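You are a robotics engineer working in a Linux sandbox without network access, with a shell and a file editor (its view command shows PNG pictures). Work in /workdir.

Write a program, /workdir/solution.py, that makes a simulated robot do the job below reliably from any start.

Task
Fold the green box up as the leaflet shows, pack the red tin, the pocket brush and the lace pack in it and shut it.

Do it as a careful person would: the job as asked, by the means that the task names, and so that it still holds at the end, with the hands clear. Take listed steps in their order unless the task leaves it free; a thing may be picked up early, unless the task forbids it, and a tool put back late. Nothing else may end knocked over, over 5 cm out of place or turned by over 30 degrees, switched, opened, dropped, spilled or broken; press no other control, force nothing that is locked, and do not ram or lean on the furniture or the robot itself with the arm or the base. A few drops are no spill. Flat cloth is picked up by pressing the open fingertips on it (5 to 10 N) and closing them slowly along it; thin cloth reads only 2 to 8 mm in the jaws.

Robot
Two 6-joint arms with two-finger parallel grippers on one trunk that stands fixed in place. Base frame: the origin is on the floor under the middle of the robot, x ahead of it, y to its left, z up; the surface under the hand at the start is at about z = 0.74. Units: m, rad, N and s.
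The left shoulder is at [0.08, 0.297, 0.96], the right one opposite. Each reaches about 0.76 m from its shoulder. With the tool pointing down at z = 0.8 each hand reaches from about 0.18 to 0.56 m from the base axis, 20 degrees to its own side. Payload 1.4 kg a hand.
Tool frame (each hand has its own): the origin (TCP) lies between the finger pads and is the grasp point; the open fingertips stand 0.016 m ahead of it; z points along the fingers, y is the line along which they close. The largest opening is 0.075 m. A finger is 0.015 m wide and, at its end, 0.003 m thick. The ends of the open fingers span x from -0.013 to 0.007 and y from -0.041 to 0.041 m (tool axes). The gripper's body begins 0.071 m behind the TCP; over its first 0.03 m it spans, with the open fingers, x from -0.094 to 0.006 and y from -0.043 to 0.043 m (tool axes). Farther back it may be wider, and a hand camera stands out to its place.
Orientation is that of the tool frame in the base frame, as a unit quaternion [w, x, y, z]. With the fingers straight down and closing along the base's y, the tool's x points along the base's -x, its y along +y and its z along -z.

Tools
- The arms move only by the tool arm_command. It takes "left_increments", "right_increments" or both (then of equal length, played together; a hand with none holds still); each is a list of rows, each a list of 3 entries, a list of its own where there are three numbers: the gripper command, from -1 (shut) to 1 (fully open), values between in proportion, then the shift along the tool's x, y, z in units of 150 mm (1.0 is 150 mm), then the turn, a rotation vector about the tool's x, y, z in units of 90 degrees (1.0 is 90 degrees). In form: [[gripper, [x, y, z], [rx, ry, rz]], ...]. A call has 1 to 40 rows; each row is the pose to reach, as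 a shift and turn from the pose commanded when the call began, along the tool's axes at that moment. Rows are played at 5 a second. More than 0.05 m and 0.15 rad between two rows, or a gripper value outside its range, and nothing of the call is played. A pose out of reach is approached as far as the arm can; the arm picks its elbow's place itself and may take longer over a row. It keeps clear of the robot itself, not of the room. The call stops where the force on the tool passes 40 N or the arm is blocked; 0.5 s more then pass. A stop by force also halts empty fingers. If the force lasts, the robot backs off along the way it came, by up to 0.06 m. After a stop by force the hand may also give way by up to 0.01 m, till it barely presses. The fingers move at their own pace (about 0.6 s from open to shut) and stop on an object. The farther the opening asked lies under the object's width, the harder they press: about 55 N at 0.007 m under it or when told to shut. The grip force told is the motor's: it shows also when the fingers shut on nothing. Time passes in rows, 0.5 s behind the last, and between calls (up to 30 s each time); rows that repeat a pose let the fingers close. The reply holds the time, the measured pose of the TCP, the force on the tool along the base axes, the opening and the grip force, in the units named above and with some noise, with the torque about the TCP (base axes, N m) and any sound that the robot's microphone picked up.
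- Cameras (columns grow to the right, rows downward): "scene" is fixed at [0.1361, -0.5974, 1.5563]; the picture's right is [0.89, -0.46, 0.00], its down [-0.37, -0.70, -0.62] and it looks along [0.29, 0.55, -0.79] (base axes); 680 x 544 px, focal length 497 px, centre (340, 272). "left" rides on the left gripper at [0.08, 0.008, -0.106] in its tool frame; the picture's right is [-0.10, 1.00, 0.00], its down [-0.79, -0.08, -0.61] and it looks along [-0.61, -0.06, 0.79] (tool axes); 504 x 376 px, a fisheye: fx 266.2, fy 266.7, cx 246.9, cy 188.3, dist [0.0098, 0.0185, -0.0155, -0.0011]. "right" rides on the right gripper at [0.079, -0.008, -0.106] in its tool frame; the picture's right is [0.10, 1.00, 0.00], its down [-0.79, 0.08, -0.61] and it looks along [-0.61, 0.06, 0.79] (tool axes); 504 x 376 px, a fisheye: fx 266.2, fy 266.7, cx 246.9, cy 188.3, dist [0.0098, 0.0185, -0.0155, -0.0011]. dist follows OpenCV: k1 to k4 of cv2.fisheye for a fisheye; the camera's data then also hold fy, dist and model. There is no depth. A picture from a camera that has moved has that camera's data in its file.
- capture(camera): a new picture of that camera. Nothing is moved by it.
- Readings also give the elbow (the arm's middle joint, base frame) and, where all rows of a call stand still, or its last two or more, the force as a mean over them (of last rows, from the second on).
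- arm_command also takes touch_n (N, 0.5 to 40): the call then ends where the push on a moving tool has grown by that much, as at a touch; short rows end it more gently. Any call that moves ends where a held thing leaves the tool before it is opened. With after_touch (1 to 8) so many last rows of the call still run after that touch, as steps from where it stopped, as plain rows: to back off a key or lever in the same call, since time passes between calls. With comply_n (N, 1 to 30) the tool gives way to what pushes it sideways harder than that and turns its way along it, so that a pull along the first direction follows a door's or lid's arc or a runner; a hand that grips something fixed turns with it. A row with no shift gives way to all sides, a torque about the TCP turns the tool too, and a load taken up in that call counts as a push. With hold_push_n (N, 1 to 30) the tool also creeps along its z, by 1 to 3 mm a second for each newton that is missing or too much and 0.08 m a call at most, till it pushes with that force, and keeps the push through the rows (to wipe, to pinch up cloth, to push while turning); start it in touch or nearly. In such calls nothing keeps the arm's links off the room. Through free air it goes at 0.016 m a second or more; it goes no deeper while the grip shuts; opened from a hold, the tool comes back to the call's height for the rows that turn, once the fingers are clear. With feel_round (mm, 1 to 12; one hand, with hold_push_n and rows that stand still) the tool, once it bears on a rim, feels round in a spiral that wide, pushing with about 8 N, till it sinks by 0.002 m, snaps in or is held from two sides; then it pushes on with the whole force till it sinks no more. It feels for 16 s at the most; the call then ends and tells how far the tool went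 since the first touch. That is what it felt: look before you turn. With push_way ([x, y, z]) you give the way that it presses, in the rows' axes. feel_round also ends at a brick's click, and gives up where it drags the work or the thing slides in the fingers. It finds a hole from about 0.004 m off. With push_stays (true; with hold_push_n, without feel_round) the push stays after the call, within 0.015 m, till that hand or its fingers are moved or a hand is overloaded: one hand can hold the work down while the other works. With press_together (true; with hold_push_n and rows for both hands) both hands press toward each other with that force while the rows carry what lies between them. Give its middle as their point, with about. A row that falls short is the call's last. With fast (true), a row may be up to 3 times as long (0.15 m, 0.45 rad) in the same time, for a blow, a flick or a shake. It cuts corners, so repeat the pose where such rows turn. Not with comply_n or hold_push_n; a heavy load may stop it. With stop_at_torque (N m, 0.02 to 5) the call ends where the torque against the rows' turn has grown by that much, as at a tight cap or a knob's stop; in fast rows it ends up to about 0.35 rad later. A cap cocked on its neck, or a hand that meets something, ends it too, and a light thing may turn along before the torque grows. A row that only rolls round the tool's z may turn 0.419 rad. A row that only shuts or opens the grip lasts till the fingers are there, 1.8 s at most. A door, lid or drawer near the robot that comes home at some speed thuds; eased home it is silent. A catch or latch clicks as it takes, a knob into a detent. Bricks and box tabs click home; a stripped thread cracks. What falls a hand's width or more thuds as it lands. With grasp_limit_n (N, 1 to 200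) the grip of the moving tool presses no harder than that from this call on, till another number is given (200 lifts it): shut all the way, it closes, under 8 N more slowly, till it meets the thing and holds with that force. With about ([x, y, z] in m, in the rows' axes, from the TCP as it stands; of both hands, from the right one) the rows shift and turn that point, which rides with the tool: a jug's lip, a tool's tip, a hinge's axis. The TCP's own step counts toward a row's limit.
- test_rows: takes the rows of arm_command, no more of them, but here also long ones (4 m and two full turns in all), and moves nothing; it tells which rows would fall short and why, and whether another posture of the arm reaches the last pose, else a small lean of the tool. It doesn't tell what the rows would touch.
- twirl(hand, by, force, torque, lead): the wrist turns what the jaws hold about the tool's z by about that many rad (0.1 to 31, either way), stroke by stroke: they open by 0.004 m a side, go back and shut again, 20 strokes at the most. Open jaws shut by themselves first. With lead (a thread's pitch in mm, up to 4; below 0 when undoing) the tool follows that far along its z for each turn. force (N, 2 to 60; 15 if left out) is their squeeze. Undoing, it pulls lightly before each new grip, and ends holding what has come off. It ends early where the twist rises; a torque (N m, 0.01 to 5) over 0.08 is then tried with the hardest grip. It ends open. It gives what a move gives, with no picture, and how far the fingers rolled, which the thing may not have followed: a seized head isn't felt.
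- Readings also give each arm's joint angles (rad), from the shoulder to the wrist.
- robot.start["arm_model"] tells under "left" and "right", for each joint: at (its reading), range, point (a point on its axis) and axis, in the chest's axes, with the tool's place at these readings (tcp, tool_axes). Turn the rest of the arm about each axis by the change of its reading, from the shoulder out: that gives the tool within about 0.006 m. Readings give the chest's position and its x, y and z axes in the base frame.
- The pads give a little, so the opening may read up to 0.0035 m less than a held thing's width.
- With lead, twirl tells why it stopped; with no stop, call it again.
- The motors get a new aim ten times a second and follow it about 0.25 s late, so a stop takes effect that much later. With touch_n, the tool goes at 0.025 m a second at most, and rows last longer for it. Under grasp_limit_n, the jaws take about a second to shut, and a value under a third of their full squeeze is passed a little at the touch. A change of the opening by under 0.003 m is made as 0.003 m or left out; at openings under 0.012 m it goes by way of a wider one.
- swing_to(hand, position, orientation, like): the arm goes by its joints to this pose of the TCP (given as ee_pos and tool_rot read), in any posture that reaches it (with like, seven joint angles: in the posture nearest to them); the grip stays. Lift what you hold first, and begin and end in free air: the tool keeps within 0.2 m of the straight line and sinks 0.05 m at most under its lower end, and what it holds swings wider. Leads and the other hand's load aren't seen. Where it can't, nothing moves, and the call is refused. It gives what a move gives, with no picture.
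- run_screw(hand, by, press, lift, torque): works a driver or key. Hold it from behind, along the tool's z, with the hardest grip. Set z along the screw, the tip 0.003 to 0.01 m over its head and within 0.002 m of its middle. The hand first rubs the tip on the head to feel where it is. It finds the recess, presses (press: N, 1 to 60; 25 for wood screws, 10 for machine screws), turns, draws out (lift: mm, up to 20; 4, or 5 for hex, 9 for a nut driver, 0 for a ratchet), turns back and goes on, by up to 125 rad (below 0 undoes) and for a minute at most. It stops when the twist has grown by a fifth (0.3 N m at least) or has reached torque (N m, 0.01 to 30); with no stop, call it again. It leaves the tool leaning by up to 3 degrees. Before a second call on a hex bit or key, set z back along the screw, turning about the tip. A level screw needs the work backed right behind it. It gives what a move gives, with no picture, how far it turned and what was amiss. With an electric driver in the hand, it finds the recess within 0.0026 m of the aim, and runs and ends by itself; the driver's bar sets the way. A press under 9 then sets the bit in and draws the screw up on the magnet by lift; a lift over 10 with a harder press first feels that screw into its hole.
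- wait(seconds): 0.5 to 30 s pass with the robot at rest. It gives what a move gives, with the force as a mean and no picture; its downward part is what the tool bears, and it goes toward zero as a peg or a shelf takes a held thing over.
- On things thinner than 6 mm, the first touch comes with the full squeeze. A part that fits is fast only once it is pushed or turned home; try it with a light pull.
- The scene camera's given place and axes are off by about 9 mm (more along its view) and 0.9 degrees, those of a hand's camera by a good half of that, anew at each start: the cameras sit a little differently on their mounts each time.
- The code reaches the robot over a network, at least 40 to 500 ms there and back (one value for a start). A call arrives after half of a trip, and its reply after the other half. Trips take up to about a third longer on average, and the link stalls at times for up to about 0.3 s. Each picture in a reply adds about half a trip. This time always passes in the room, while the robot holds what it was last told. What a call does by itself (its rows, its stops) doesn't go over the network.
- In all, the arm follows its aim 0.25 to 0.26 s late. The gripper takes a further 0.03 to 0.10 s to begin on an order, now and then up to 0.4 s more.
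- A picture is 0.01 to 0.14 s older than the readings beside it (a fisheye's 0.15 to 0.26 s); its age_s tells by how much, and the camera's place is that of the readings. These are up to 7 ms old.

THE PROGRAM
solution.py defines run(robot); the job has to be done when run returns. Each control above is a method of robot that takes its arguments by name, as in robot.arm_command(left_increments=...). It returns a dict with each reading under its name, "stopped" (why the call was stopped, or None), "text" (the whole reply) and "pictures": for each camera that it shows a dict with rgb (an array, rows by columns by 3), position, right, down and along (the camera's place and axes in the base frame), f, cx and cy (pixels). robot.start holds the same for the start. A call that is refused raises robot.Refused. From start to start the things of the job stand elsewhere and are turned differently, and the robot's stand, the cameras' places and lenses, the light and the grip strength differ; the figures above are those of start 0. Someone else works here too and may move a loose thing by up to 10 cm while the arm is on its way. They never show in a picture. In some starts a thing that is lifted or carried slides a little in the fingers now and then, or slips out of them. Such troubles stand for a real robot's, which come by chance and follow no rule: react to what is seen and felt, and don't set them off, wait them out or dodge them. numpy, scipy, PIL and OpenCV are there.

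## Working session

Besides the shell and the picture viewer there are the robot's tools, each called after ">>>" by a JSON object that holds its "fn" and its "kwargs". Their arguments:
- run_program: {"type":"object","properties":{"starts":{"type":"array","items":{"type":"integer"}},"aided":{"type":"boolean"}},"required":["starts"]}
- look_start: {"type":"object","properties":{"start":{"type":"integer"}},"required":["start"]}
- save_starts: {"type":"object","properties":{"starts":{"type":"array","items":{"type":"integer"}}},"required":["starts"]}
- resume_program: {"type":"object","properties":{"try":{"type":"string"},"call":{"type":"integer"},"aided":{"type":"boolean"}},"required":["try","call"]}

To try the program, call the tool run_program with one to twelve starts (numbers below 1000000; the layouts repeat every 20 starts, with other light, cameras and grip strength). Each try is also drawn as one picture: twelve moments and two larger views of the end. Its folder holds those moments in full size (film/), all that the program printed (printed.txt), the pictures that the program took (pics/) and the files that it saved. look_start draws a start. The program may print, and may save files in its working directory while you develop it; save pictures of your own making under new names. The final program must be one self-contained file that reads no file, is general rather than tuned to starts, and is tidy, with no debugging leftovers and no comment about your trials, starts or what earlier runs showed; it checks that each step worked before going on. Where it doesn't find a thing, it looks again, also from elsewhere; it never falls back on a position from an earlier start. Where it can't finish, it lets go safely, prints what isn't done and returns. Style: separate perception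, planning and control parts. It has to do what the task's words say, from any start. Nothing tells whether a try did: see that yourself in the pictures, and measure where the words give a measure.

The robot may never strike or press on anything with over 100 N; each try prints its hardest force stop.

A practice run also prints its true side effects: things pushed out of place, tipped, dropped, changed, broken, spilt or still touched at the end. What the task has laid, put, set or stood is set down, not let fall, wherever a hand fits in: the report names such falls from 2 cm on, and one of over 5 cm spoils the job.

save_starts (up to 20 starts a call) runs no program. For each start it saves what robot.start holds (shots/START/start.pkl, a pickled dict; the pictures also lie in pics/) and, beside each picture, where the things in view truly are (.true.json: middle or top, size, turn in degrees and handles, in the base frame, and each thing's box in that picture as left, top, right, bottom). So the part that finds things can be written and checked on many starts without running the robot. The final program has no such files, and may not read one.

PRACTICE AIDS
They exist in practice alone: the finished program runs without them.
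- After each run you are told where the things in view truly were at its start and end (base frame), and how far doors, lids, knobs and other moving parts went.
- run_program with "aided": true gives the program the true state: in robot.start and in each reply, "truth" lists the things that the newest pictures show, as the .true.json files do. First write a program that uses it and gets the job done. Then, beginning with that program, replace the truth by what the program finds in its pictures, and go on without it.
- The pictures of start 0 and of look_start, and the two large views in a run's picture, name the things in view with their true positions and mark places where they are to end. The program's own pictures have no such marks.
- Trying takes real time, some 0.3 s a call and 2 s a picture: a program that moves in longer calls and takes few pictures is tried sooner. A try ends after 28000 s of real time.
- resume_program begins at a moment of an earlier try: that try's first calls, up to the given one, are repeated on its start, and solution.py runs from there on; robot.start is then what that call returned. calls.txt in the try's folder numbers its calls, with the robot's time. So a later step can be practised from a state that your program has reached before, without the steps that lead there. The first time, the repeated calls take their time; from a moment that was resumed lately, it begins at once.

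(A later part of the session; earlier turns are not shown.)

```bash
cd /workdir && cat src/a_geometry.py src/b_arm.py src/c_box.py
```

```text
import copy
import functools
import itertools
import math
import re

import cv2
import numpy as np
from scipy.optimize import least_squares

MM = 0.001
UP = np.array([0.0, 0.0, 1.0])
HANDS = ("left", "right")


class Failure(Exception):
    """A step could not be completed."""


# =============================================================================
# Geometry
# =============================================================================

def unit(v):
    v = np.asarray(v, float)
    return v / np.linalg.norm(v)


def cross(a, b):
    return np.array([a[1] * b[2] - a[2] * b[1], a[2] * b[0] - a[0] * b[2], a[0] * b[1] - a[1] * b[0]])


def rotation(vector):
    return cv2.Rodrigues(np.asarray(vector, float))[0]


def rotation_vector(matrix):
    skew = 0.5 * np.array([matrix[2, 1] - matrix[1, 2], matrix[0, 2] - matrix[2, 0], matrix[1, 0] - matrix[0, 1]])
    sine, cosine = np.linalg.norm(skew), 0.5 * (np.trace(matrix) - 1)
    if sine < 1e-4:
        return skew if cosine > 0 else cv2.Rodrigues(np.ascontiguousarray(matrix))[0].ravel()
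    return skew * (math.atan2(sine, cosine) / sine)


def turn(axis, degrees):
    return rotation(unit(axis) * math.radians(degrees))


def wrap(degrees):
    return (degrees + 180.0) % 360.0 - 180.0


class Pose:
    """A rigid transform."""

    def __init__(self, p=(0, 0, 0), R=None):
        self.p = np.array(p, float)
        self.R = np.eye(3) if R is None else np.array(R, float)

    @staticmethod
    def planar(x, y, z, yaw):
        return Pose((x, y, z), turn(UP, yaw))

    @staticmethod
    def from_quaternion(p, q):
        q = unit(q)
        size = np.linalg.norm(q[1:])
        return Pose(p, rotation(q[1:] * (2 * math.atan2(size, q[0]) / max(size, 1e-12))))

    @staticmethod
    def hinge(point, vector):
        R = rotation(vector)
        return Pose(point - R @ point, R)

    def quaternion(self):
        v = rotation_vector(self.R)
        angle = np.linalg.norm(v)
        return [math.cos(angle / 2)] + (v * (math.sin(angle / 2) / max(angle, 1e-12))).tolist()

    def yaw(self):
        return math.degrees(math.atan2(self.R[1, 0], self.R[0, 0]))

    def __matmul__(self, other):
        return Pose(self.p + self.R @ other.p, self.R @ other.R)

    def __call__(self, points):
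        return np.asarray(points, float) @ self.R.T + self.p

    def inverse(self):
        return Pose(-self.R.T @ self.p, self.R.T)

    def shifted(self, shift):
        return Pose(self.p + shift, self.R)

    def nudged(self, twist):
        return Pose(self.p + twist[:3], rotation(twist[3:]) @ self.R)

    def minus(self, other):
        return np.r_[self.p - other.p, rotation_vector(self.R @ other.R.T)]

    def towards(self, other, share):
        return self.nudged(other.minus(self) * share)


def axes_zx(z, x):
    z = unit(z)
    x = unit(np.asarray(x, float) - z * (z @ x))
    return np.column_stack([x, cross(z, x), z])


def axes_zy(z, y):
    z = unit(z)
    y = unit(np.asarray(y, float) - z * (z @ y))
    return np.column_stack([cross(y, z), y, z])


# =============================================================================
# Arm model
# =============================================================================

ARM_BASE = {"left": np.array([0.06, 0.3, 0.96]), "right": np.array([0.06, -0.3, 0.96])}
UPPER_ARM, FOREARM, WRIST_LINK = 0.264, 0.2522, 0.074
WRIST_IN_TOOL = np.array([-0.044, 0.0, -0.1663])
JOINT_STIFFNESS = np.array([70.0, 80.0, 75.0, 10.0, 9.5, 10.0])
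MAX_GAP = 0.075
TIP_AHEAD = 0.016


class Posture:
    """The elbow-up posture in which an arm holds its tool at a pose."""

    def __init__(self, hand, pose):
        base, x, z = ARM_BASE[hand], pose.R[:, 0], pose.R[:, 2]
        wrist = pose(WRIST_IN_TOOL)
        heading = math.atan2(wrist[1] - base[1], wrist[0] - base[0])
        out = np.array([math.cos(heading), math.sin(heading), 0.0])
        side = np.array([-out[1], out[0], 0.0])
        swing = math.asin(max(-1.0, min(1.0, z @ side)))
        pitch = math.atan2(z @ out, z[2]) % (2 * math.pi)
        link = math.sin(pitch) * out + math.cos(pitch) * UP
        back = math.cos(pitch) * out - math.sin(pitch) * UP
        roll = math.atan2(cross(back, x) @ z, back @ x)
        shoulder, knuckle = base + 0.02 * out, wrist - WRIST_LINK * link
        r, height = (knuckle - shoulder) @ out, knuckle[2] - shoulder[2]
        span = math.hypot(r, height)
        bend = math.acos(max(-1.0, min(1.0, (span ** 2 - UPPER_ARM ** 2 - FOREARM ** 2) / (2 * UPPER_ARM * FOREARM))))
        lift = math.atan2(r, height) - math.atan2(FOREARM * math.sin(bend), UPPER_ARM + FOREARM * math.cos(bend))
        elbow = shoulder + UPPER_ARM * (math.sin(lift) * out + math.cos(lift) * UP)
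        nod = pitch - lift - bend - 0.24
        self.joints = np.array([heading, lift, bend + 0.24, nod, swing, roll])
        self.points = [base, shoulder, elbow, knuckle, wrist, wrist]
        self.axes = [UP, side, side, side, back, z]
        self.margin = min((UPPER_ARM + FOREARM - 0.004 - span) * 10, 2.814 - bend, 1.536 - abs(nod),
                          1.536 - abs(swing), 2.059 - abs(roll), 2.059 - lift, lift + 1.536)
        self.masses = [(1.5, (shoulder + elbow) / 2), (1.0, (elbow + knuckle) / 2), (0.45, knuckle), (0.4, wrist),
                       (0.7, wrist + 0.07 * z)]

    def torques(self, wrench, origin):
        return np.array([axis @ (wrench[3:] + cross(origin - point, wrench[:3]))
                         for point, axis in zip(self.points, self.axes)])

    def stiffness(self, point):
        """The force that it takes to hold a point of the tool off its place, per metre."""
        jacobian = np.array([cross(axis, point - origin) for origin, axis in zip(self.points, self.axes)])
        return np.linalg.inv(jacobian.T @ (jacobian / JOINT_STIFFNESS[:, None]) + np.eye(3) / 2000)

    def turned(self, pose, changes):
        for point, axis, change in list(zip(self.points, self.axes, changes))[::-1]:
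            pose = Pose.hinge(point, axis * change) @ pose
        return pose

    def gravity_torques(self):
        return np.array([sum(9.81 * m * cross(UP, c - point) @ axis for m, c in self.masses[first:])
                         for first, point, axis in zip((0, 0, 1, 3, 4, 4), self.points, self.axes)])


def forward(hand, joints):
    """The tool pose at given joint angles."""
    heading, lift, elbow, nod, swing, roll = joints
    out = np.array([math.cos(heading), math.sin(heading), 0.0])

    def pitched(angle):
        return math.sin(angle) * out + math.cos(angle) * UP

    link, back = pitched(lift + elbow + nod), pitched(lift + elbow + nod + math.pi / 2)
    wrist = (ARM_BASE[hand] + 0.02 * out + UPPER_ARM * pitched(lift) + FOREARM * pitched(lift + elbow - 0.24)
             + WRIST_LINK * link)
    z = math.cos(swing) * link + math.sin(swing) * cross(UP, out)
    R = axes_zx(z, math.cos(roll) * back + math.sin(roll) * cross(z, back))
    return Pose(wrist - R @ WRIST_IN_TOOL, R)


# Balls (x, y, z, radius in mm, tool frame) that cover one finger, from its pad outward, and the rest of the hand.
FINGER_BALLS = np.array([[4, 1.5, 13, 3], [-3, 1.5, 13, 3], [-11, 1.5, 13, 3], [3, 3, 3, 4], [-20, 3, 3, 4],
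                         [1, 5.5, -12, 6], [-14, 5.5, -12, 6], [-30, 5.5, -12, 6], [-2, 10, -28, 10], [-22, 10, -28, 10],
                         [-42, 10, -30, 10], [-6, 15, -46, 14], [-34, 15, -48, 14], [-62, 15, -54, 12],
                         [-6, 15, -64, 14], [-42, 15, -64, 14], [-80, 15, -65, 13]]) * MM
HAND_BALLS = np.array([[x, y, -86, 16] for x in (-9, -32, -56, -79) for y in (-30, 0, 30)]
                      + [[-44, 0, -112, 34], [-44, 0, -140, 34], [-44, 0, -166, 38],
                         [25, 0, -115, 10], [52, 0, -115, 10], [83, 0, -112, 20]]) * MM
FINGER_COUNT = 2 * len(FINGER_BALLS)


def arm_balls(hand, pose, gap):
    """Centres and radii of balls that cover an arm; the fingers' come first."""
    finger = FINGER_BALLS + [0, gap / 2, 0, 0]
    tool = np.vstack([finger, finger * [1, -1, 1, 1], HAND_BALLS])
    posture = Posture(hand, pose)
    _, shoulder, elbow, knuckle, wrist, _ = posture.points
    links = [wrist + 0.05 * posture.axes[4], wrist - 0.05 * posture.axes[4], *np.linspace(knuckle, elbow, 5),
             *np.linspace(elbow, shoulder, 5)[1:]]
    return np.vstack([pose(tool[:, :3]), links]), np.r_[tool[:, 3], 0.034, 0.034, np.full(9, 0.05)]


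class Calibration:
    """Maps what an arm's motors report to where its tool and camera truly are."""

    MEAN = np.r_[np.zeros(6), np.radians([0.03, 0.04, 0.75, 0.2]), np.zeros(6)]
    SPREAD = np.r_[np.radians([1.2, 1.2, 1.2, 2.2, 2.0, 2.0]), np.radians([0.03, 0.05, 0.3, 0.3]),
                   [0.006] * 3, [0.008] * 3]

    def __init__(self, hand, values=None):
        self.hand = hand
        self.values = self.MEAN.copy() if values is None else values

    def true(self, read, posture=None):
        posture = posture or Posture(self.hand, read)
        return posture.turned(read, self.values[:6] + np.r_[0, self.values[6:10], 0] * posture.gravity_torques())

    def read(self, true, rounds=3):
        read = true
        for _ in range(rounds):
            read = read.nudged(true.minus(self.true(read)))
        return read

    def mount(self, nominal):
        return nominal.nudged(self.values[10:])


# =============================================================================
# Box model: panels on hinges, in mm on the flat blank. The roll-over front wall
# lies towards -y, the lid towards +y; side +1 is at +x and side -1 at -x.
# =============================================================================

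TABLE_Z = 0.74
CARD = 3 * MM
HALF_WIDTH, HALF_DEPTH, WALL_HEIGHT = 91.5, 81.5, 58.0


def mirrored(outline, x=1, y=1):
    return [(a * x, b * y) for a, b in outline][::x * y]


def symmetric(half):
    return half + mirrored(half, x=-1)


class Panel:
    def __init__(self, name, parent, pivot, axis, outline):
        self.name, self.parent = name, parent
        self.pivot, self.axis = np.array([*pivot, 0.0]) * MM, np.array([*axis, 0.0])
        self.outline = np.array(outline, float) * MM
        edges = np.roll(self.outline, -1, 0) - self.outline
        self.normals = np.column_stack([edges[:, 1], -edges[:, 0]]) / np.linalg.norm(edges, axis=1)[:, None]
        self.offsets = np.sum(self.normals * self.outline, 1)
        self.length = self.reach().max() / MM

    def reach(self):
        """How far each corner lies out from the hinge."""
        return (self.outline - self.pivot[:2]) @ cross(UP, self.axis)[:2]

    def beyond(self, xy):
        """How far points lie outside the outline (negative inside)."""
        return (xy @ self.normals.T - self.offsets).max(-1)


def make_panels():
    side = [(91.5, -78.2), (149.4, -78.2), (149.4, 78.2), (91.5, 78.2)]
    ear = [(95, 78.2), (147.5, 78.2), (147.5, 117.5), (137.3, 137.7), (95, 137.7)]
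    wing = [(87.1, 144.9), (99.7, 148.9), (112.5, 159.6), (125.3, 177.6), (136.6, 199.9), (136.6, 266), (87.1, 285.3)]
    panels = [Panel("base", None, (0, 0), (1, 0), symmetric([(91.5, -81.5), (91.5, 81.5)])),
              Panel("front", "base", (0, -81.5), (-1, 0), symmetric([(91, -139.5), (91, -81.5)])),
              Panel("rim", "front", (0, -139.5), (-1, 0), symmetric([(88.3, -146.3), (88.3, -139.5)])),
              Panel("inner", "rim", (0, -146.3), (-1, 0), symmetric([(85.8, -202.4), (88.3, -146.3)])),
              Panel("back", "base", (0, 81.5), (1, 0), symmetric([(91, 81.5), (91, 139.5)])),
              Panel("lid", "back", (0, 139.5), (1, 0), symmetric([(87.1, 139.5), (87.1, 292.7)])),
              Panel("flap", "lid", (0, 292.7), (1, 0), symmetric([(82, 292.7), (70.3, 342.4)]))]
    for s in (1, -1):
        panels += [Panel(("side", s), "base", (91.5 * s, 0), (0, -s), mirrored(side, s)),
                   Panel(("front ear", s), ("side", s), (0, -78.2), (-1, 0), mirrored(ear, s, -1)),
                   Panel(("back ear", s), ("side", s), (0, 78.2), (1, 0), mirrored(ear, s)),
                   Panel(("wing", s), "lid", (87.1 * s, 0), (0, -s), mirrored(wing, s))]
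    return {panel.name: panel for panel in panels}


PANELS = make_panels()
HINGES = [name for name in PANELS if name != "base"]


def hinges_above(name):
    return [] if name == "base" else [name] + hinges_above(PANELS[name].parent)


def family(name):
    """A panel and all that hang on it."""
    return [other for other in HINGES if name in hinges_above(other)]


def edge_samples(panel, step=0.006):
    """Points along a panel's outline and the outward direction at each."""
    points, outward = [], []
    for a, b, normal in zip(panel.outline, np.roll(panel.outline, -1, 0), panel.normals):
        count = max(1, round(np.linalg.norm(b - a) / step))
        points += [[*(a + (b - a) * (k + 0.5) / count), 0.0] for k in range(count)]
        outward += [[*normal, 0.0]] * count
    points = np.array(points)
    on_tab = (points[:, 1] < -202 * MM) & (abs(abs(points[:, 0]) - 50.5 * MM) < 15.5 * MM)
    points[on_tab, 1] -= 2.6 * MM
    return points, np.array(outward)


EDGES = {name: edge_samples(panel) for name, panel in PANELS.items()}


class Box:
    """Where the box stands (origin on the table under its middle) and its fold angles in degrees."""

    def __init__(self, pose, angles=None):
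        self.pose = pose
        self.angles = {name: 0.0 for name in HINGES} | (angles or {})

    def folded(self, angles):
        return Box(self.pose, self.angles | angles)

    def frames(self):
        frames = {"base": self.pose @ Pose((0, 0, CARD / 2))}
        for name in HINGES:
            panel = PANELS[name]
            frames[name] = frames[panel.parent] @ Pose.hinge(panel.pivot, panel.axis * math.radians(self.angles[name]))
        return frames

    def at(self, x, y, z):
        return self.pose(np.array([x, y, z]) * MM)

    def on(self, name, x, y, z=0.0):
        return self.frames()[name](np.array([x, y, z]) * MM)

    def crease(self, name, along=0.0):
        """A hinge's frame, `along` mm from its middle: x runs out over the unfolded panel, z off its parent."""
        panel = PANELS[name]
        out, corners = cross(UP, panel.axis), panel.outline[np.argsort(panel.reach())[:2]]
        origin = panel.pivot + panel.axis * (np.r_[corners.mean(0), 0] @ panel.axis - along * MM)
        return self.frames()[panel.parent] @ Pose(origin, axes_zx(UP, out))

    def way(self, x, y, z):
        return self.pose.R @ unit([x, y, z])

    def depths(self, origin, rays, frames=None):
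        """Distance along each ray to the nearest panel, and that panel's index (-1 for none)."""
        nearest, index = np.full(len(rays), np.inf), np.full(len(rays), -1)
        for k, (name, frame) in enumerate((frames or self.frames()).items()):
            o, d = (origin - frame.p) @ frame.R, rays @ frame.R
            t = -o[2] / np.where(abs(d[:, 2]) < 1e-9, 1e-9, d[:, 2])
            hit = (t > 0) & (t < nearest) & (PANELS[name].beyond(o[:2] + d[:, :2] * t[:, None]) < 0.3 * MM)
            nearest[hit], index[hit] = t[hit], k
        return nearest, index
```

```bash
cd /workdir && cat src/d_vision.py src/e_planning.py
```

```text
# =============================================================================
# Perception
# =============================================================================

FINGERTIP_MARKS = np.array([[6.4, -39, 16], [6.4, 39, 16]]) * MM


class View:
    """One picture with its lens and the best known pose of its camera."""

    def __init__(self, picture, name):
        self.name, self.rgb = name, np.asarray(picture["rgb"])
        u, _, vt = np.linalg.svd(np.column_stack([picture["right"], picture["down"], picture["along"]]))
        self.given = self.pose = Pose(picture["position"], u @ vt)
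        self.focal = np.array([picture["f"], picture.get("fy", picture["f"])], float)
        self.centre = np.array([picture["cx"], picture["cy"]], float)
        self.lens = np.array(picture["dist"], float) if picture.get("model") == "fisheye" else None
        self.doubt = (0.02, 0.08)
        self.read = None
        r, g, b = self.rgb.astype(np.float32).transpose(2, 0, 1)
        self.green = cv2.GaussianBlur(np.minimum(g - r, 2 * (g - b)) / (g + r + 14), (0, 0), 0.7)
        self.bright = cv2.GaussianBlur(g, (0, 0), 0.6)
        self.blocked = np.zeros(g.shape, np.float32)

    def stretch(self, angle):
        a2 = angle * angle
        return 1 + a2 * (self.lens[0] + a2 * (self.lens[1] + a2 * (self.lens[2] + a2 * self.lens[3])))

    def project(self, points, pose=None):
        pose = pose or self.pose
        q = (np.asarray(points, float) - pose.p) @ pose.R
        if self.lens is None:
            return q[..., :2] / np.maximum(q[..., 2:], 1e-3) * self.focal + self.centre
        r = np.linalg.norm(q[..., :2], axis=-1) + 1e-12
        angle = np.minimum(np.arctan2(r, q[..., 2]), 1.5)
        return q[..., :2] * (angle * self.stretch(angle) / r)[..., None] * self.focal + self.centre

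    def rays(self, pixels):
        m = (np.asarray(pixels, float) - self.centre) / self.focal
        r = np.linalg.norm(m, axis=-1) + 1e-12
        angle = np.arctan(r) if self.lens is None else np.minimum(r, 1.5)
        for _ in range(0 if self.lens is None else 5):
            angle = np.minimum(r / self.stretch(angle), 1.5)
        return np.concatenate([m * (np.sin(angle) / r)[..., None], np.cos(angle)[..., None]], -1) @ self.pose.R.T

    def block(self, centres, radii, own=False):
        """Marks the parts of the picture that some balls hide."""
        if own:
            kept = np.r_[:FINGER_COUNT + 15]
            centres, radii = centres[kept], radii[kept] + np.where(kept < FINGER_COUNT, 2 * MM, 5 * MM)
        ring = np.radians(np.arange(0, 360, 30))
        ring = np.outer(np.cos(ring), self.pose.R[:, 0]) + np.outer(np.sin(ring), self.pose.R[:, 1])
        rims = self.project(centres[:, None] + ring * radii[:, None, None]).astype(np.int32)
        ahead = (centres - self.pose.p) @ self.pose.R[:, 2] > radii
        half = FINGER_COUNT // 2
        groups = [np.r_[:half], np.r_[half:2 * half], np.r_[2 * half:2 * half + 12]]
        groups += [np.r_[k - 1, k] for k in range(2 * half + 13, len(centres)) if k != 2 * half + 18]
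        for group in groups:
            if ahead[group].any():
                cv2.fillConvexPoly(self.blocked, cv2.convexHull(rims[group[ahead[group]]].reshape(-1, 2)), 1.0)

    def shows(self, pixels, border=4):
        height, width = self.green.shape
        inside = np.all((pixels > border) & (pixels < np.array([width, height]) - 1 - border), -1)
        if self.lens is not None:
            inside &= np.linalg.norm((pixels - self.centre) / self.focal, axis=-1) < 1.06
        return inside & (sample(self.blocked, pixels) < 0.5)


def sample(image, pixels):
    flat = np.asarray(pixels, np.float32).reshape(-1, 2)
    if not len(flat):
        return np.zeros(pixels.shape[:-1] + image.shape[2:], image.dtype)
    grid = np.resize(flat, (-(-len(flat) // 1024), 1024, 2))
    values = cv2.remap(image, grid[..., 0], grid[..., 1], cv2.INTER_LINEAR, borderMode=cv2.BORDER_REPLICATE)
    return values.reshape((-1,) + image.shape[2:])[:len(flat)].reshape(pixels.shape[:-1] + image.shape[2:])


def find_fingertips(views):
    """Pixels of the two open fingertips, from pictures of one hand over changing backgrounds."""
    bright = np.percentile([view.bright for view in views], 85, axis=0).astype(np.float32)
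    tips = []
    for u, v in np.round(views[0].project(views[0].read(FINGERTIP_MARKS), views[0].given)).astype(int):
        window = cv2.resize(bright[v - 35:v + 45, u - 45:u + 45], None, fx=4, fy=4, interpolation=cv2.INTER_CUBIC)
        dark = window < 0.55 * np.percentile(window, 5) + 0.45 * np.median(window[:80])
        _, labels, stats, _ = cv2.connectedComponentsWithStats(dark.astype(np.uint8))
        finger = labels == 1 + stats[1:, cv2.CC_STAT_AREA].argmax()
        top = np.flatnonzero(finger.sum(1) >= 8)[0]
        tips.append([(np.flatnonzero(finger[top + 8]).mean() + 0.5) / 4 - 45.5 + u, top / 4 - 35.5 + v])
    return np.array(tips)


class Outline:
    """The points of the box's outline in one view, matched to edges found in the picture."""

    def __init__(self, view, box, reach):
        frames = box.frames()
        panel, local, points, outward, along = [], [], [], [], []
        for k, (name, frame) in enumerate(frames.items()):
            xyz, out = EDGES[name]
            eye = frame.inverse()(view.pose.p)
            cut_edge_seen = np.sum((eye - xyz) * out, 1) > 0
            xyz = xyz + np.outer(np.where(cut_edge_seen, -0.5 * MM, 1.5 * MM) * np.sign(eye[2]), UP)
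            panel.append(np.full(len(xyz), k))
            local.append(xyz)
            points.append(frame(xyz))
            outward.append((out + np.outer(np.where(cut_edge_seen, -0.1, 0.1) * np.sign(eye[2]), UP)) @ frame.R.T)
            along.append(np.cross(UP, out) @ frame.R.T)
        panel, local, points, outward, along = map(np.concatenate, (panel, local, points, outward, along))
        pixels = view.project(points)
        tangent = view.project(points + along * MM) - pixels
        normal = tangent[:, ::-1] * [1, -1] / (np.linalg.norm(tangent, axis=1)[:, None] + 1e-9)
        normal *= np.where(np.sum(normal * (view.project(points + outward * MM) - pixels), 1) < 0, -1, 1)[:, None]
        keep = np.flatnonzero(view.shows(pixels))
        for distance in (1.5, 4.0, 7.0):
            keep = keep[box.depths(view.pose.p, view.rays(pixels[keep] + normal[keep] * distance), frames)[1] < 0]
        found, shift = self.search(view, pixels[keep], normal[keep], reach)
        self.view, self.expected = view, panel[keep]
        keep = keep[found]
        self.panel, self.local, self.normal = panel[keep], local[keep], normal[keep]
        self.target = pixels[keep] + self.normal * shift[found, None]

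    @staticmethod
    def search(view, pixels, normal, reach):
        """The step from green to anything else that lies nearest along each normal."""
        steps = np.arange(-reach - 3, reach + 3.1, 0.5)
        lines = pixels[:, None] + normal[:, None] * steps[:, None]
        green, rows = sample(view.green, lines), np.arange(len(pixels))
        drop = np.where((green[:, :-6] > 0.12) & (green[:, 6:] < 0.1), green[:, :-6] - green[:, 6:], 0)
        drop *= np.exp(-0.5 * (steps[3:-3] / reach) ** 2)
        best = drop.argmax(1)
        window = best[:, None] + np.arange(6)
        weight = np.maximum(green[:, :-1] - green[:, 1:], 0)[rows[:, None], window] ** 2 + 1e-12
        shift = np.sum(weight * (steps[window] + 0.25), 1) / weight.sum(1) + 0.5
        edge = pixels + normal * shift[:, None]
        lit = sample(view.bright, edge + normal * 3.5) > 0.55 * sample(view.bright, edge - normal * 2)
        return (drop[rows, best] > 0.08) & lit & view.shows(edge + normal * 2), shift

    def linearise(self, box, free):
        """Pixel errors and their slopes by the box's pose, the free hinges and the camera's pose."""
        frames, view = box.frames(), self.view
        R = np.array([frame.R for frame in frames.values()])[self.panel]
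        points = np.einsum("nij,nj->ni", R, self.local) + np.array([frame.p for frame in frames.values()])[self.panel]
        pixels = view.project(points)
        slope = np.column_stack([np.sum((view.project(points + step) - pixels) * self.normal, 1) / 1e-5
                                 for step in np.eye(3) * 1e-5])
        by_box = [slope, np.cross(points - box.pose.p, slope)]
        for name in free:
            moved = np.array([name in hinges_above(other) for other in frames])[self.panel]
            frame, panel = frames[name], PANELS[name]
            by_box.append((np.cross(points - frame(panel.pivot), slope) @ frame.R @ panel.axis * moved)[:, None])
        by_camera = -np.hstack([slope, np.cross(points - view.pose.p, slope)])
        return np.sum((pixels - self.target) * self.normal, 1), np.hstack(by_box), by_camera


class Fit:
    """Adjusts a box (and, a little, the cameras) until its outline lies on the edges in the views."""

    def __init__(self, views, box, slide, hinges=None, reaches=(16, 10, 6, 4, 3), tip=1e-4):
        hinges = hinges or {}
        self.views, self.free = [copy.copy(view) for view in views], list(hinges)
        spread = np.r_[slide, slide, tip / 10, tip, tip, slide * 8, np.radians(list(hinges.values())),
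                       np.repeat([view.doubt for view in views], 3)]
        own = 6 + len(hinges)
        x = np.zeros(len(spread))

        def apply():
            self.box = Box(box.pose.nudged(x[:6]), box.angles | {
                name: box.angles[name] + math.degrees(change) for name, change in zip(hinges, x[6:own])})
            for k, view in enumerate(self.views):
                view.pose = views[k].pose.nudged(x[own + 6 * k:own + 6 * k + 6])

        apply()
        for reach in reaches:
            self.outlines = [Outline(view, self.box, reach) for view in self.views]
            noise = max(reach / 5, 0.5)
            for _ in range(3):
                self.information, gradient, self.errors = np.diag(spread ** -2.0), x / spread ** 2, []
                for k, outline in enumerate(self.outlines):
                    error, by_box, by_camera = outline.linearise(self.box, self.free)
                    slopes = np.zeros((len(error), len(x)))
                    slopes[:, :own], slopes[:, own + 6 * k:own + 6 * k + 6] = by_box, by_camera
                    weighted = slopes.T / (2 * noise * (1 + (error / noise) ** 2)) ** 2
                    self.information += weighted @ slopes
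                    gradient += weighted @ error
                    self.errors.append(error)
                x = x - np.linalg.solve(self.information, gradient)
                apply()
        self.covariance = np.linalg.inv(self.information)
        self.doubt = dict(zip(hinges, np.degrees(np.sqrt(np.diag(self.covariance)[6:own]))))
        self.matched = sum(int(np.sum(abs(error) < 1.2)) for error in self.errors)
        self.expected = sum(len(outline.expected) for outline in self.outlines)


def calibrate(views, blank):
    """Both arms' errors and the blank's pose, from hand pictures of the flat blank."""
    sights, marks = [], []
    for view in views:
        fit = Fit([view], blank, 1e-5, reaches=(40, 30, 24, 16, 10, 6, 4, 3))
        if fit.matched >= 50 and fit.matched > 0.45 * fit.expected:
            noise = fit.covariance[6:, 6:] + np.diag([0.5 * MM] * 3 + [0.002] * 3) ** 2
            sights.append((view, Posture(view.name, view.read), blank.pose.inverse() @ fit.views[0].pose,
                           np.linalg.cholesky(np.linalg.inv(noise)).T))
    for hand in HANDS:
        own = [view for view in views if view.name == hand]
        if sum(sight[0].name == hand for sight in sights) < 3:
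            raise Failure("the %s hand's camera does not see the blank well enough" % hand)
        marks.append((own[0], find_fingertips(own)))

    def unpack(x):
        return ({hand: Calibration(hand, Calibration.MEAN + x[16 * k:16 * k + 16] * Calibration.SPREAD)
                 for k, hand in enumerate(HANDS)},
                blank.pose.nudged(np.r_[x[32:34] * 0.03, x[34] * MM, 0, 0, x[35] * 0.1]))

    def residuals(x):
        arms, pose = unpack(x)
        out = [x]
        for view, posture, seen, weight in sights:
            arm = arms[view.name]
            camera = arm.true(view.read, posture) @ arm.mount(view.read.inverse() @ view.given)
            out.append(weight @ camera.minus(pose @ seen))
        for view, tips in marks:
            mount = arms[view.name].mount(view.read.inverse() @ view.given)
            out.append((view.project(FINGERTIP_MARKS, mount) - tips).ravel() / 0.5)
        return np.concatenate(out)

    solution = least_squares(residuals, np.zeros(36), max_nfev=6)
    solution = least_squares(residuals, solution.x, loss="soft_l1", f_scale=2.0, max_nfev=6)
    arms, pose = unpack(solution.x)
    return arms, Box(pose), float(np.sqrt(np.mean(solution.fun ** 2)))


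def search_blank(views):
    """A coarse pose of the flat blank: its shape matched against the green seen on the table."""
    cell, size = 0.006, 256
    xs, ys = (np.arange(size) - 60) * cell, (np.arange(size) - 140) * cell
    ground = np.stack([*np.meshgrid(xs, ys, indexing="ij"), np.full((size, size), TABLE_Z + CARD)], -1)
    evidence = np.zeros((size, size))
    for view in views:
        pixels = view.project(ground)
        green, bright = sample(view.green, pixels), sample(view.bright, pixels)
        seen = view.shows(pixels) & ((ground - view.pose.p) @ view.pose.R[:, 2] > 0.05)
        evidence += seen * np.where(green > 0.12, 1.0, np.where(bright > 70, -0.6, -0.05))
    spectrum = np.fft.rfft2(evidence)
    offsets = np.stack(np.meshgrid(*[np.fft.fftfreq(size, 1 / (size * cell))] * 2, indexing="ij"), -1)
    best = (-np.inf,)
    for yaw in range(0, 360, 4):
        local = offsets @ turn(UP, yaw)[:2, :2]
        near = np.linalg.norm(local, axis=-1) < 0.37
        shape = np.zeros((size, size))
        shape[near] = np.min([panel.beyond(local[near]) for panel in PANELS.values()], 0) < 2 * MM
        score = np.fft.irfft2(spectrum * np.conj(np.fft.rfft2(shape)), (size, size)) / shape.sum()
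        i, j = np.unravel_index(score.argmax(), score.shape)
        best = max(best, (score[i, j], xs[i], ys[j], yaw))
    return Box(Pose.planar(best[1], best[2], TABLE_Z, best[3])), best[0]


# =============================================================================
# Planning: waypoints, free space and ways through it
# =============================================================================

TIP = (-3, 0, 16)


class Way:
    """A waypoint: a true tool pose, the opening, the wrench that the tool exerts and the folds that it has made there."""

    def __init__(self, pose, opening, wrench=None, folds=None):
        self.pose, self.opening, self.folds = pose, opening, folds
        self.wrench = np.zeros(6) if wrench is None else wrench

    def pushing(self, force, at=TIP):
        """The same waypoint with a force exerted at a point of the tool (mm)."""
        force = np.asarray(force, float)
        return Way(self.pose, self.opening, self.wrench + np.r_[force, cross(self.pose.R @ at * MM, force)], self.folds)

    def folding(self, folds):
        return Way(self.pose, self.opening, self.wrench, folds)

    def moved(self, shift):
        return Way(shift @ self.pose, self.opening, (self.wrench.reshape(2, 3) @ shift.R.T).ravel(), self.folds)

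    def backed(self, distance):
        """The waypoint some mm back along the fingers."""
        return Way(self.pose.shifted(-self.pose.R[:, 2] * distance * MM), self.opening, None, self.folds)

    def raised(self, height):
        return Way(self.pose.shifted(UP * height * MM), self.opening, None, self.folds)


def place(R, point, opening, at=TIP):
    """The waypoint that puts a point of the tool (mm) on a point of the room, with an opening in mm."""
    return Way(Pose(np.asarray(point) - R @ at * MM, R), opening * MM)


class Stroke:
    """Waypoints played at a speed in mm a row, and a pause after them. A firm stroke may use so many N to keep its path."""

    def __init__(self, ways, speed=10, hold=0.0, firm=0.0, **options):
        self.ways, self.speed, self.hold, self.firm, self.options = ways, speed, hold, firm, options


class Option:
    """One way to do something, whose strokes are worked out only when asked for."""

    def __init__(self, penalty, make, *arguments, pins=None):
        self.penalty, self.make, self.arguments, self.pins = penalty, make, arguments, pins

    def strokes(self):
        return self.make(*self.arguments)


class Pins:
    """Options for steadying the box with the other hand, `during` some strokes that bring it to `folds`."""

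    def __init__(self, options, touched, folds=None, during=slice(None), need=9.0):
        self.options, self.touched, self.folds, self.during, self.need = options, touched, folds or {}, during, need


class Action:
    """All the options for one step, and what the fingers may touch in it."""

    def __init__(self, name, options, touched, hands=HANDS):
        self.name, self.options, self.touched, self.hands = name, options, touched, hands


class Plan:
    def __init__(self, hand, option, pin, rating):
        self.hand, self.option, self.strokes, self.pin, self.rating = hand, option, option.strokes, pin, rating


class Slab:
    """A cuboid to keep clear of."""

    def __init__(self, pose, size):
        self.pose, self.half = pose, np.array(size) / 2

    def distance(self, points):
        outside = abs((points - self.pose.p) @ self.pose.R) - self.half
        return np.linalg.norm(np.maximum(outside, 0), axis=-1) + np.minimum(outside.max(-1), 0)


ROBOT_PLATE = Slab(Pose((-0.025, 0, 0.775)), (0.35, 0.8, 0.2))
ROBOT_POST = Slab(Pose((0, 0, 1.3)), (0.08, 0.08, 0.8))


def other(hand):
    return HANDS[1 - HANDS.index(hand)]


class Planner:
    """Judges and finds moves among the box, the other things on the table and the robot itself."""

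    def __init__(self, arms):
        self.arms, self.slabs = arms, {}
        self.box, self.frames = None, {}

    def set_box(self, box):
        self.box, self.frames = box, box.frames()

    def clearance(self, hand, way, touched=None):
        """The least gap to things in the room; the fingers may meet the table and what is `touched`."""
        centres, radii = arm_balls(hand, way.pose, way.opening)
        skip = 0 if touched is None else FINGER_COUNT
        gaps = centres[:, 2] - TABLE_Z
        gaps[:skip] = np.inf
        for name, frame in (self.box.folded(way.folds).frames() if way.folds else self.frames).items():
            local = (centres - frame.p) @ frame.R
            gap = np.hypot(np.maximum(PANELS[name].beyond(local[:, :2]), 0), local[:, 2]) - CARD / 2
            if skip and (name in touched or frame.R[2, 2] > 0.995 and frame.p[2] < TABLE_Z + 2 * CARD):
                gap[:skip] = np.inf
            gaps = np.minimum(gaps, gap)
        for name, slab in self.slabs.items():
            first = skip if skip and name in touched else 0
            gaps[first:] = np.minimum(gaps[first:], slab.distance(centres[first:]))
        return float((gaps - radii).min())

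    def self_clearance(self, hand, command, opening, partner):
        """What is left of the gap that the robot keeps between a commanded hand and the rest of itself."""
        centres, radii = arm_balls(hand, command, opening)
        gaps = np.minimum(ROBOT_PLATE.distance(centres), ROBOT_POST.distance(centres)) - 0.01
        gaps[-4:] = np.inf
        if partner is not None:
            others, sizes = partner
            gaps = np.minimum(gaps, (np.linalg.norm(centres[:, None] - others, axis=-1) - sizes).min(1) - 0.015)
        return float((gaps - radii).min())

    def balls(self, hand, way):
        return arm_balls(hand, self.arms.command(hand, way), way.opening)

    def rate(self, hand, strokes, touched=(), partner=None, floor=-np.inf, shift=None):
        """How comfortable a move is: 1 is ample, below 0 cannot be done. `partner` is the other arm's balls."""
        ways = [way for stroke in strokes for way in stroke.ways]
        ways = [stroke.ways[-1] for stroke in strokes][::-1] + ways[::max(1, len(ways) // 8)]
        rating, rolls, commands = 1.0, [], []
        for k, way in enumerate(ways):
            ways[k] = way.moved(shift) if shift else way
            if Posture(hand, ways[k].pose).margin < -0.25:
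                return -1.0
            commands.append(self.arms.command(hand, ways[k], 1))
            posture = Posture(hand, commands[-1])
            rolls.append(posture.joints[5])
            rating = min(rating, (posture.margin - 0.03) / 0.25)
            if rating <= floor:
                return rating
        if np.abs(np.diff(rolls[len(strokes):])).max(initial=0) > 2.0:
            return -1.0
        for way, command in zip(ways, commands):
            rating = min(rating, self.self_clearance(hand, command, way.opening, partner) / 0.012)
            rating = min(rating, self.clearance(hand, way, touched) / 0.012) if rating > floor else rating
            if rating <= floor:
                break
        return rating

    def with_box(self, box):
        planner = copy.copy(self)
        planner.set_box(box)
        return planner

    def plan(self, action, least=0.0, pose=None, enough=np.inf):
        """The best way to do an action, or None; with `pose`, as if the box stood there."""
        planner, shift = self, None
        if pose:
            planner, shift = self.with_box(Box(pose, self.box.angles)), pose @ self.box.pose.inverse()
        best, worth = None, -np.inf
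        for option in sorted(action.options, key=lambda option: option.penalty):
            for hand in action.hands:
                floor = max(worth + option.penalty, least)
                if floor >= 1 or best and best.rating >= enough:
                    return best
                rating, pin = planner.rate(hand, option.strokes, action.touched, None, floor, shift), None
                if rating > floor and option.pins:
                    steady, pin = planner.beside(hand, option, floor, shift)
                    rating = min(rating, steady) if pin else rating - option.pins.need
                if rating > floor:
                    best, worth = Plan(hand, option, pin, rating), rating - option.penalty
        return best

    def beside(self, hand, option, floor, shift):
        """The best pin for the other hand that stays clear of a move, with its rating."""
        pins = option.pins
        ways = [way for stroke in option.strokes[pins.during] for way in stroke.ways]
        ways = ways[::-max(1, len(ways) // 6)]
        partner = tuple(map(np.concatenate, zip(*[self.balls(hand, way.moved(shift) if shift else way) for way in ways])))
        planner, best, worth = self.with_box(self.box.folded(pins.folds)), (0.0, None), -np.inf
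        for pin in sorted(pins.options, key=lambda option: option.penalty):
            if max(worth + pin.penalty, floor) >= 1:
                break
            least = max(worth + pin.penalty, floor)
            rating = planner.rate(other(hand), pin.strokes[1:2], pins.touched, partner, least, shift)
            if rating > least and self.rate(other(hand), pin.strokes[:1], pins.touched, None, 0.1, shift) > 0.1:
                best, worth = (rating, pin.strokes), rating - pin.penalty
        return best

    def lifted(self, hand, way, height):
        """A reachable waypoint about `height` above another."""
        inward = unit((ARM_BASE[hand] - way.pose.p) * [1, 1, 0])
        for pull in np.arange(0, 0.2, 0.02):
            pose = way.pose.shifted(UP * height + inward * pull)
            if Posture(hand, self.arms.calibration[hand].read(pose, 1)).margin > 0.05:
                return Way(pose, way.opening)
        return way

    def sweep(self, hand, start, goal):
        """Waypoints along which the joints turn evenly."""
        arm = self.arms.calibration[hand]
        first, last = (Posture(hand, arm.read(way.pose)).joints for way in (start, goal))
        count = math.ceil(max(np.max(abs(last - first) * [1.6, 1.6, 1.3, 1, 1, 1]) / 0.115, 1))
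        return [Way(arm.true(forward(hand, first + (last - first) * share)),
                    start.opening + (goal.opening - start.opening) * share)
                for share in np.arange(1, count) / count] + [goal]

    def transit(self, hand, goal):
        """A free way from where a hand is to a waypoint, lifted as high as that takes."""
        start = Way(self.arms.way[hand].pose, self.arms.way[hand].opening)
        partner = self.balls(other(hand), self.arms.way[other(hand)])

        def room(way):
            return min(self.clearance(hand, way),
                       self.self_clearance(hand, self.arms.command(hand, way, 1), way.opening, partner) + 0.01)

        wanted = min(0.015, room(start) - 0.002, room(goal) - 0.002)
        best = (-np.inf, None)
        for level in (None, 0.86, 0.9, 0.95, 1.0, 1.06):
            stops = [start, goal]
            if level:
                stops[1:1] = [self.lifted(hand, way, level - way.pose.p[2]) for way in stops if way.pose.p[2] < level]
            path = [way for a, b in zip(stops, stops[1:]) for way in self.sweep(hand, a, b)]
            gap = min(map(room, path))
            if gap >= wanted:
                return path
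            best = max(best, (gap, path), key=lambda found: found[0])
        return best[1]
```

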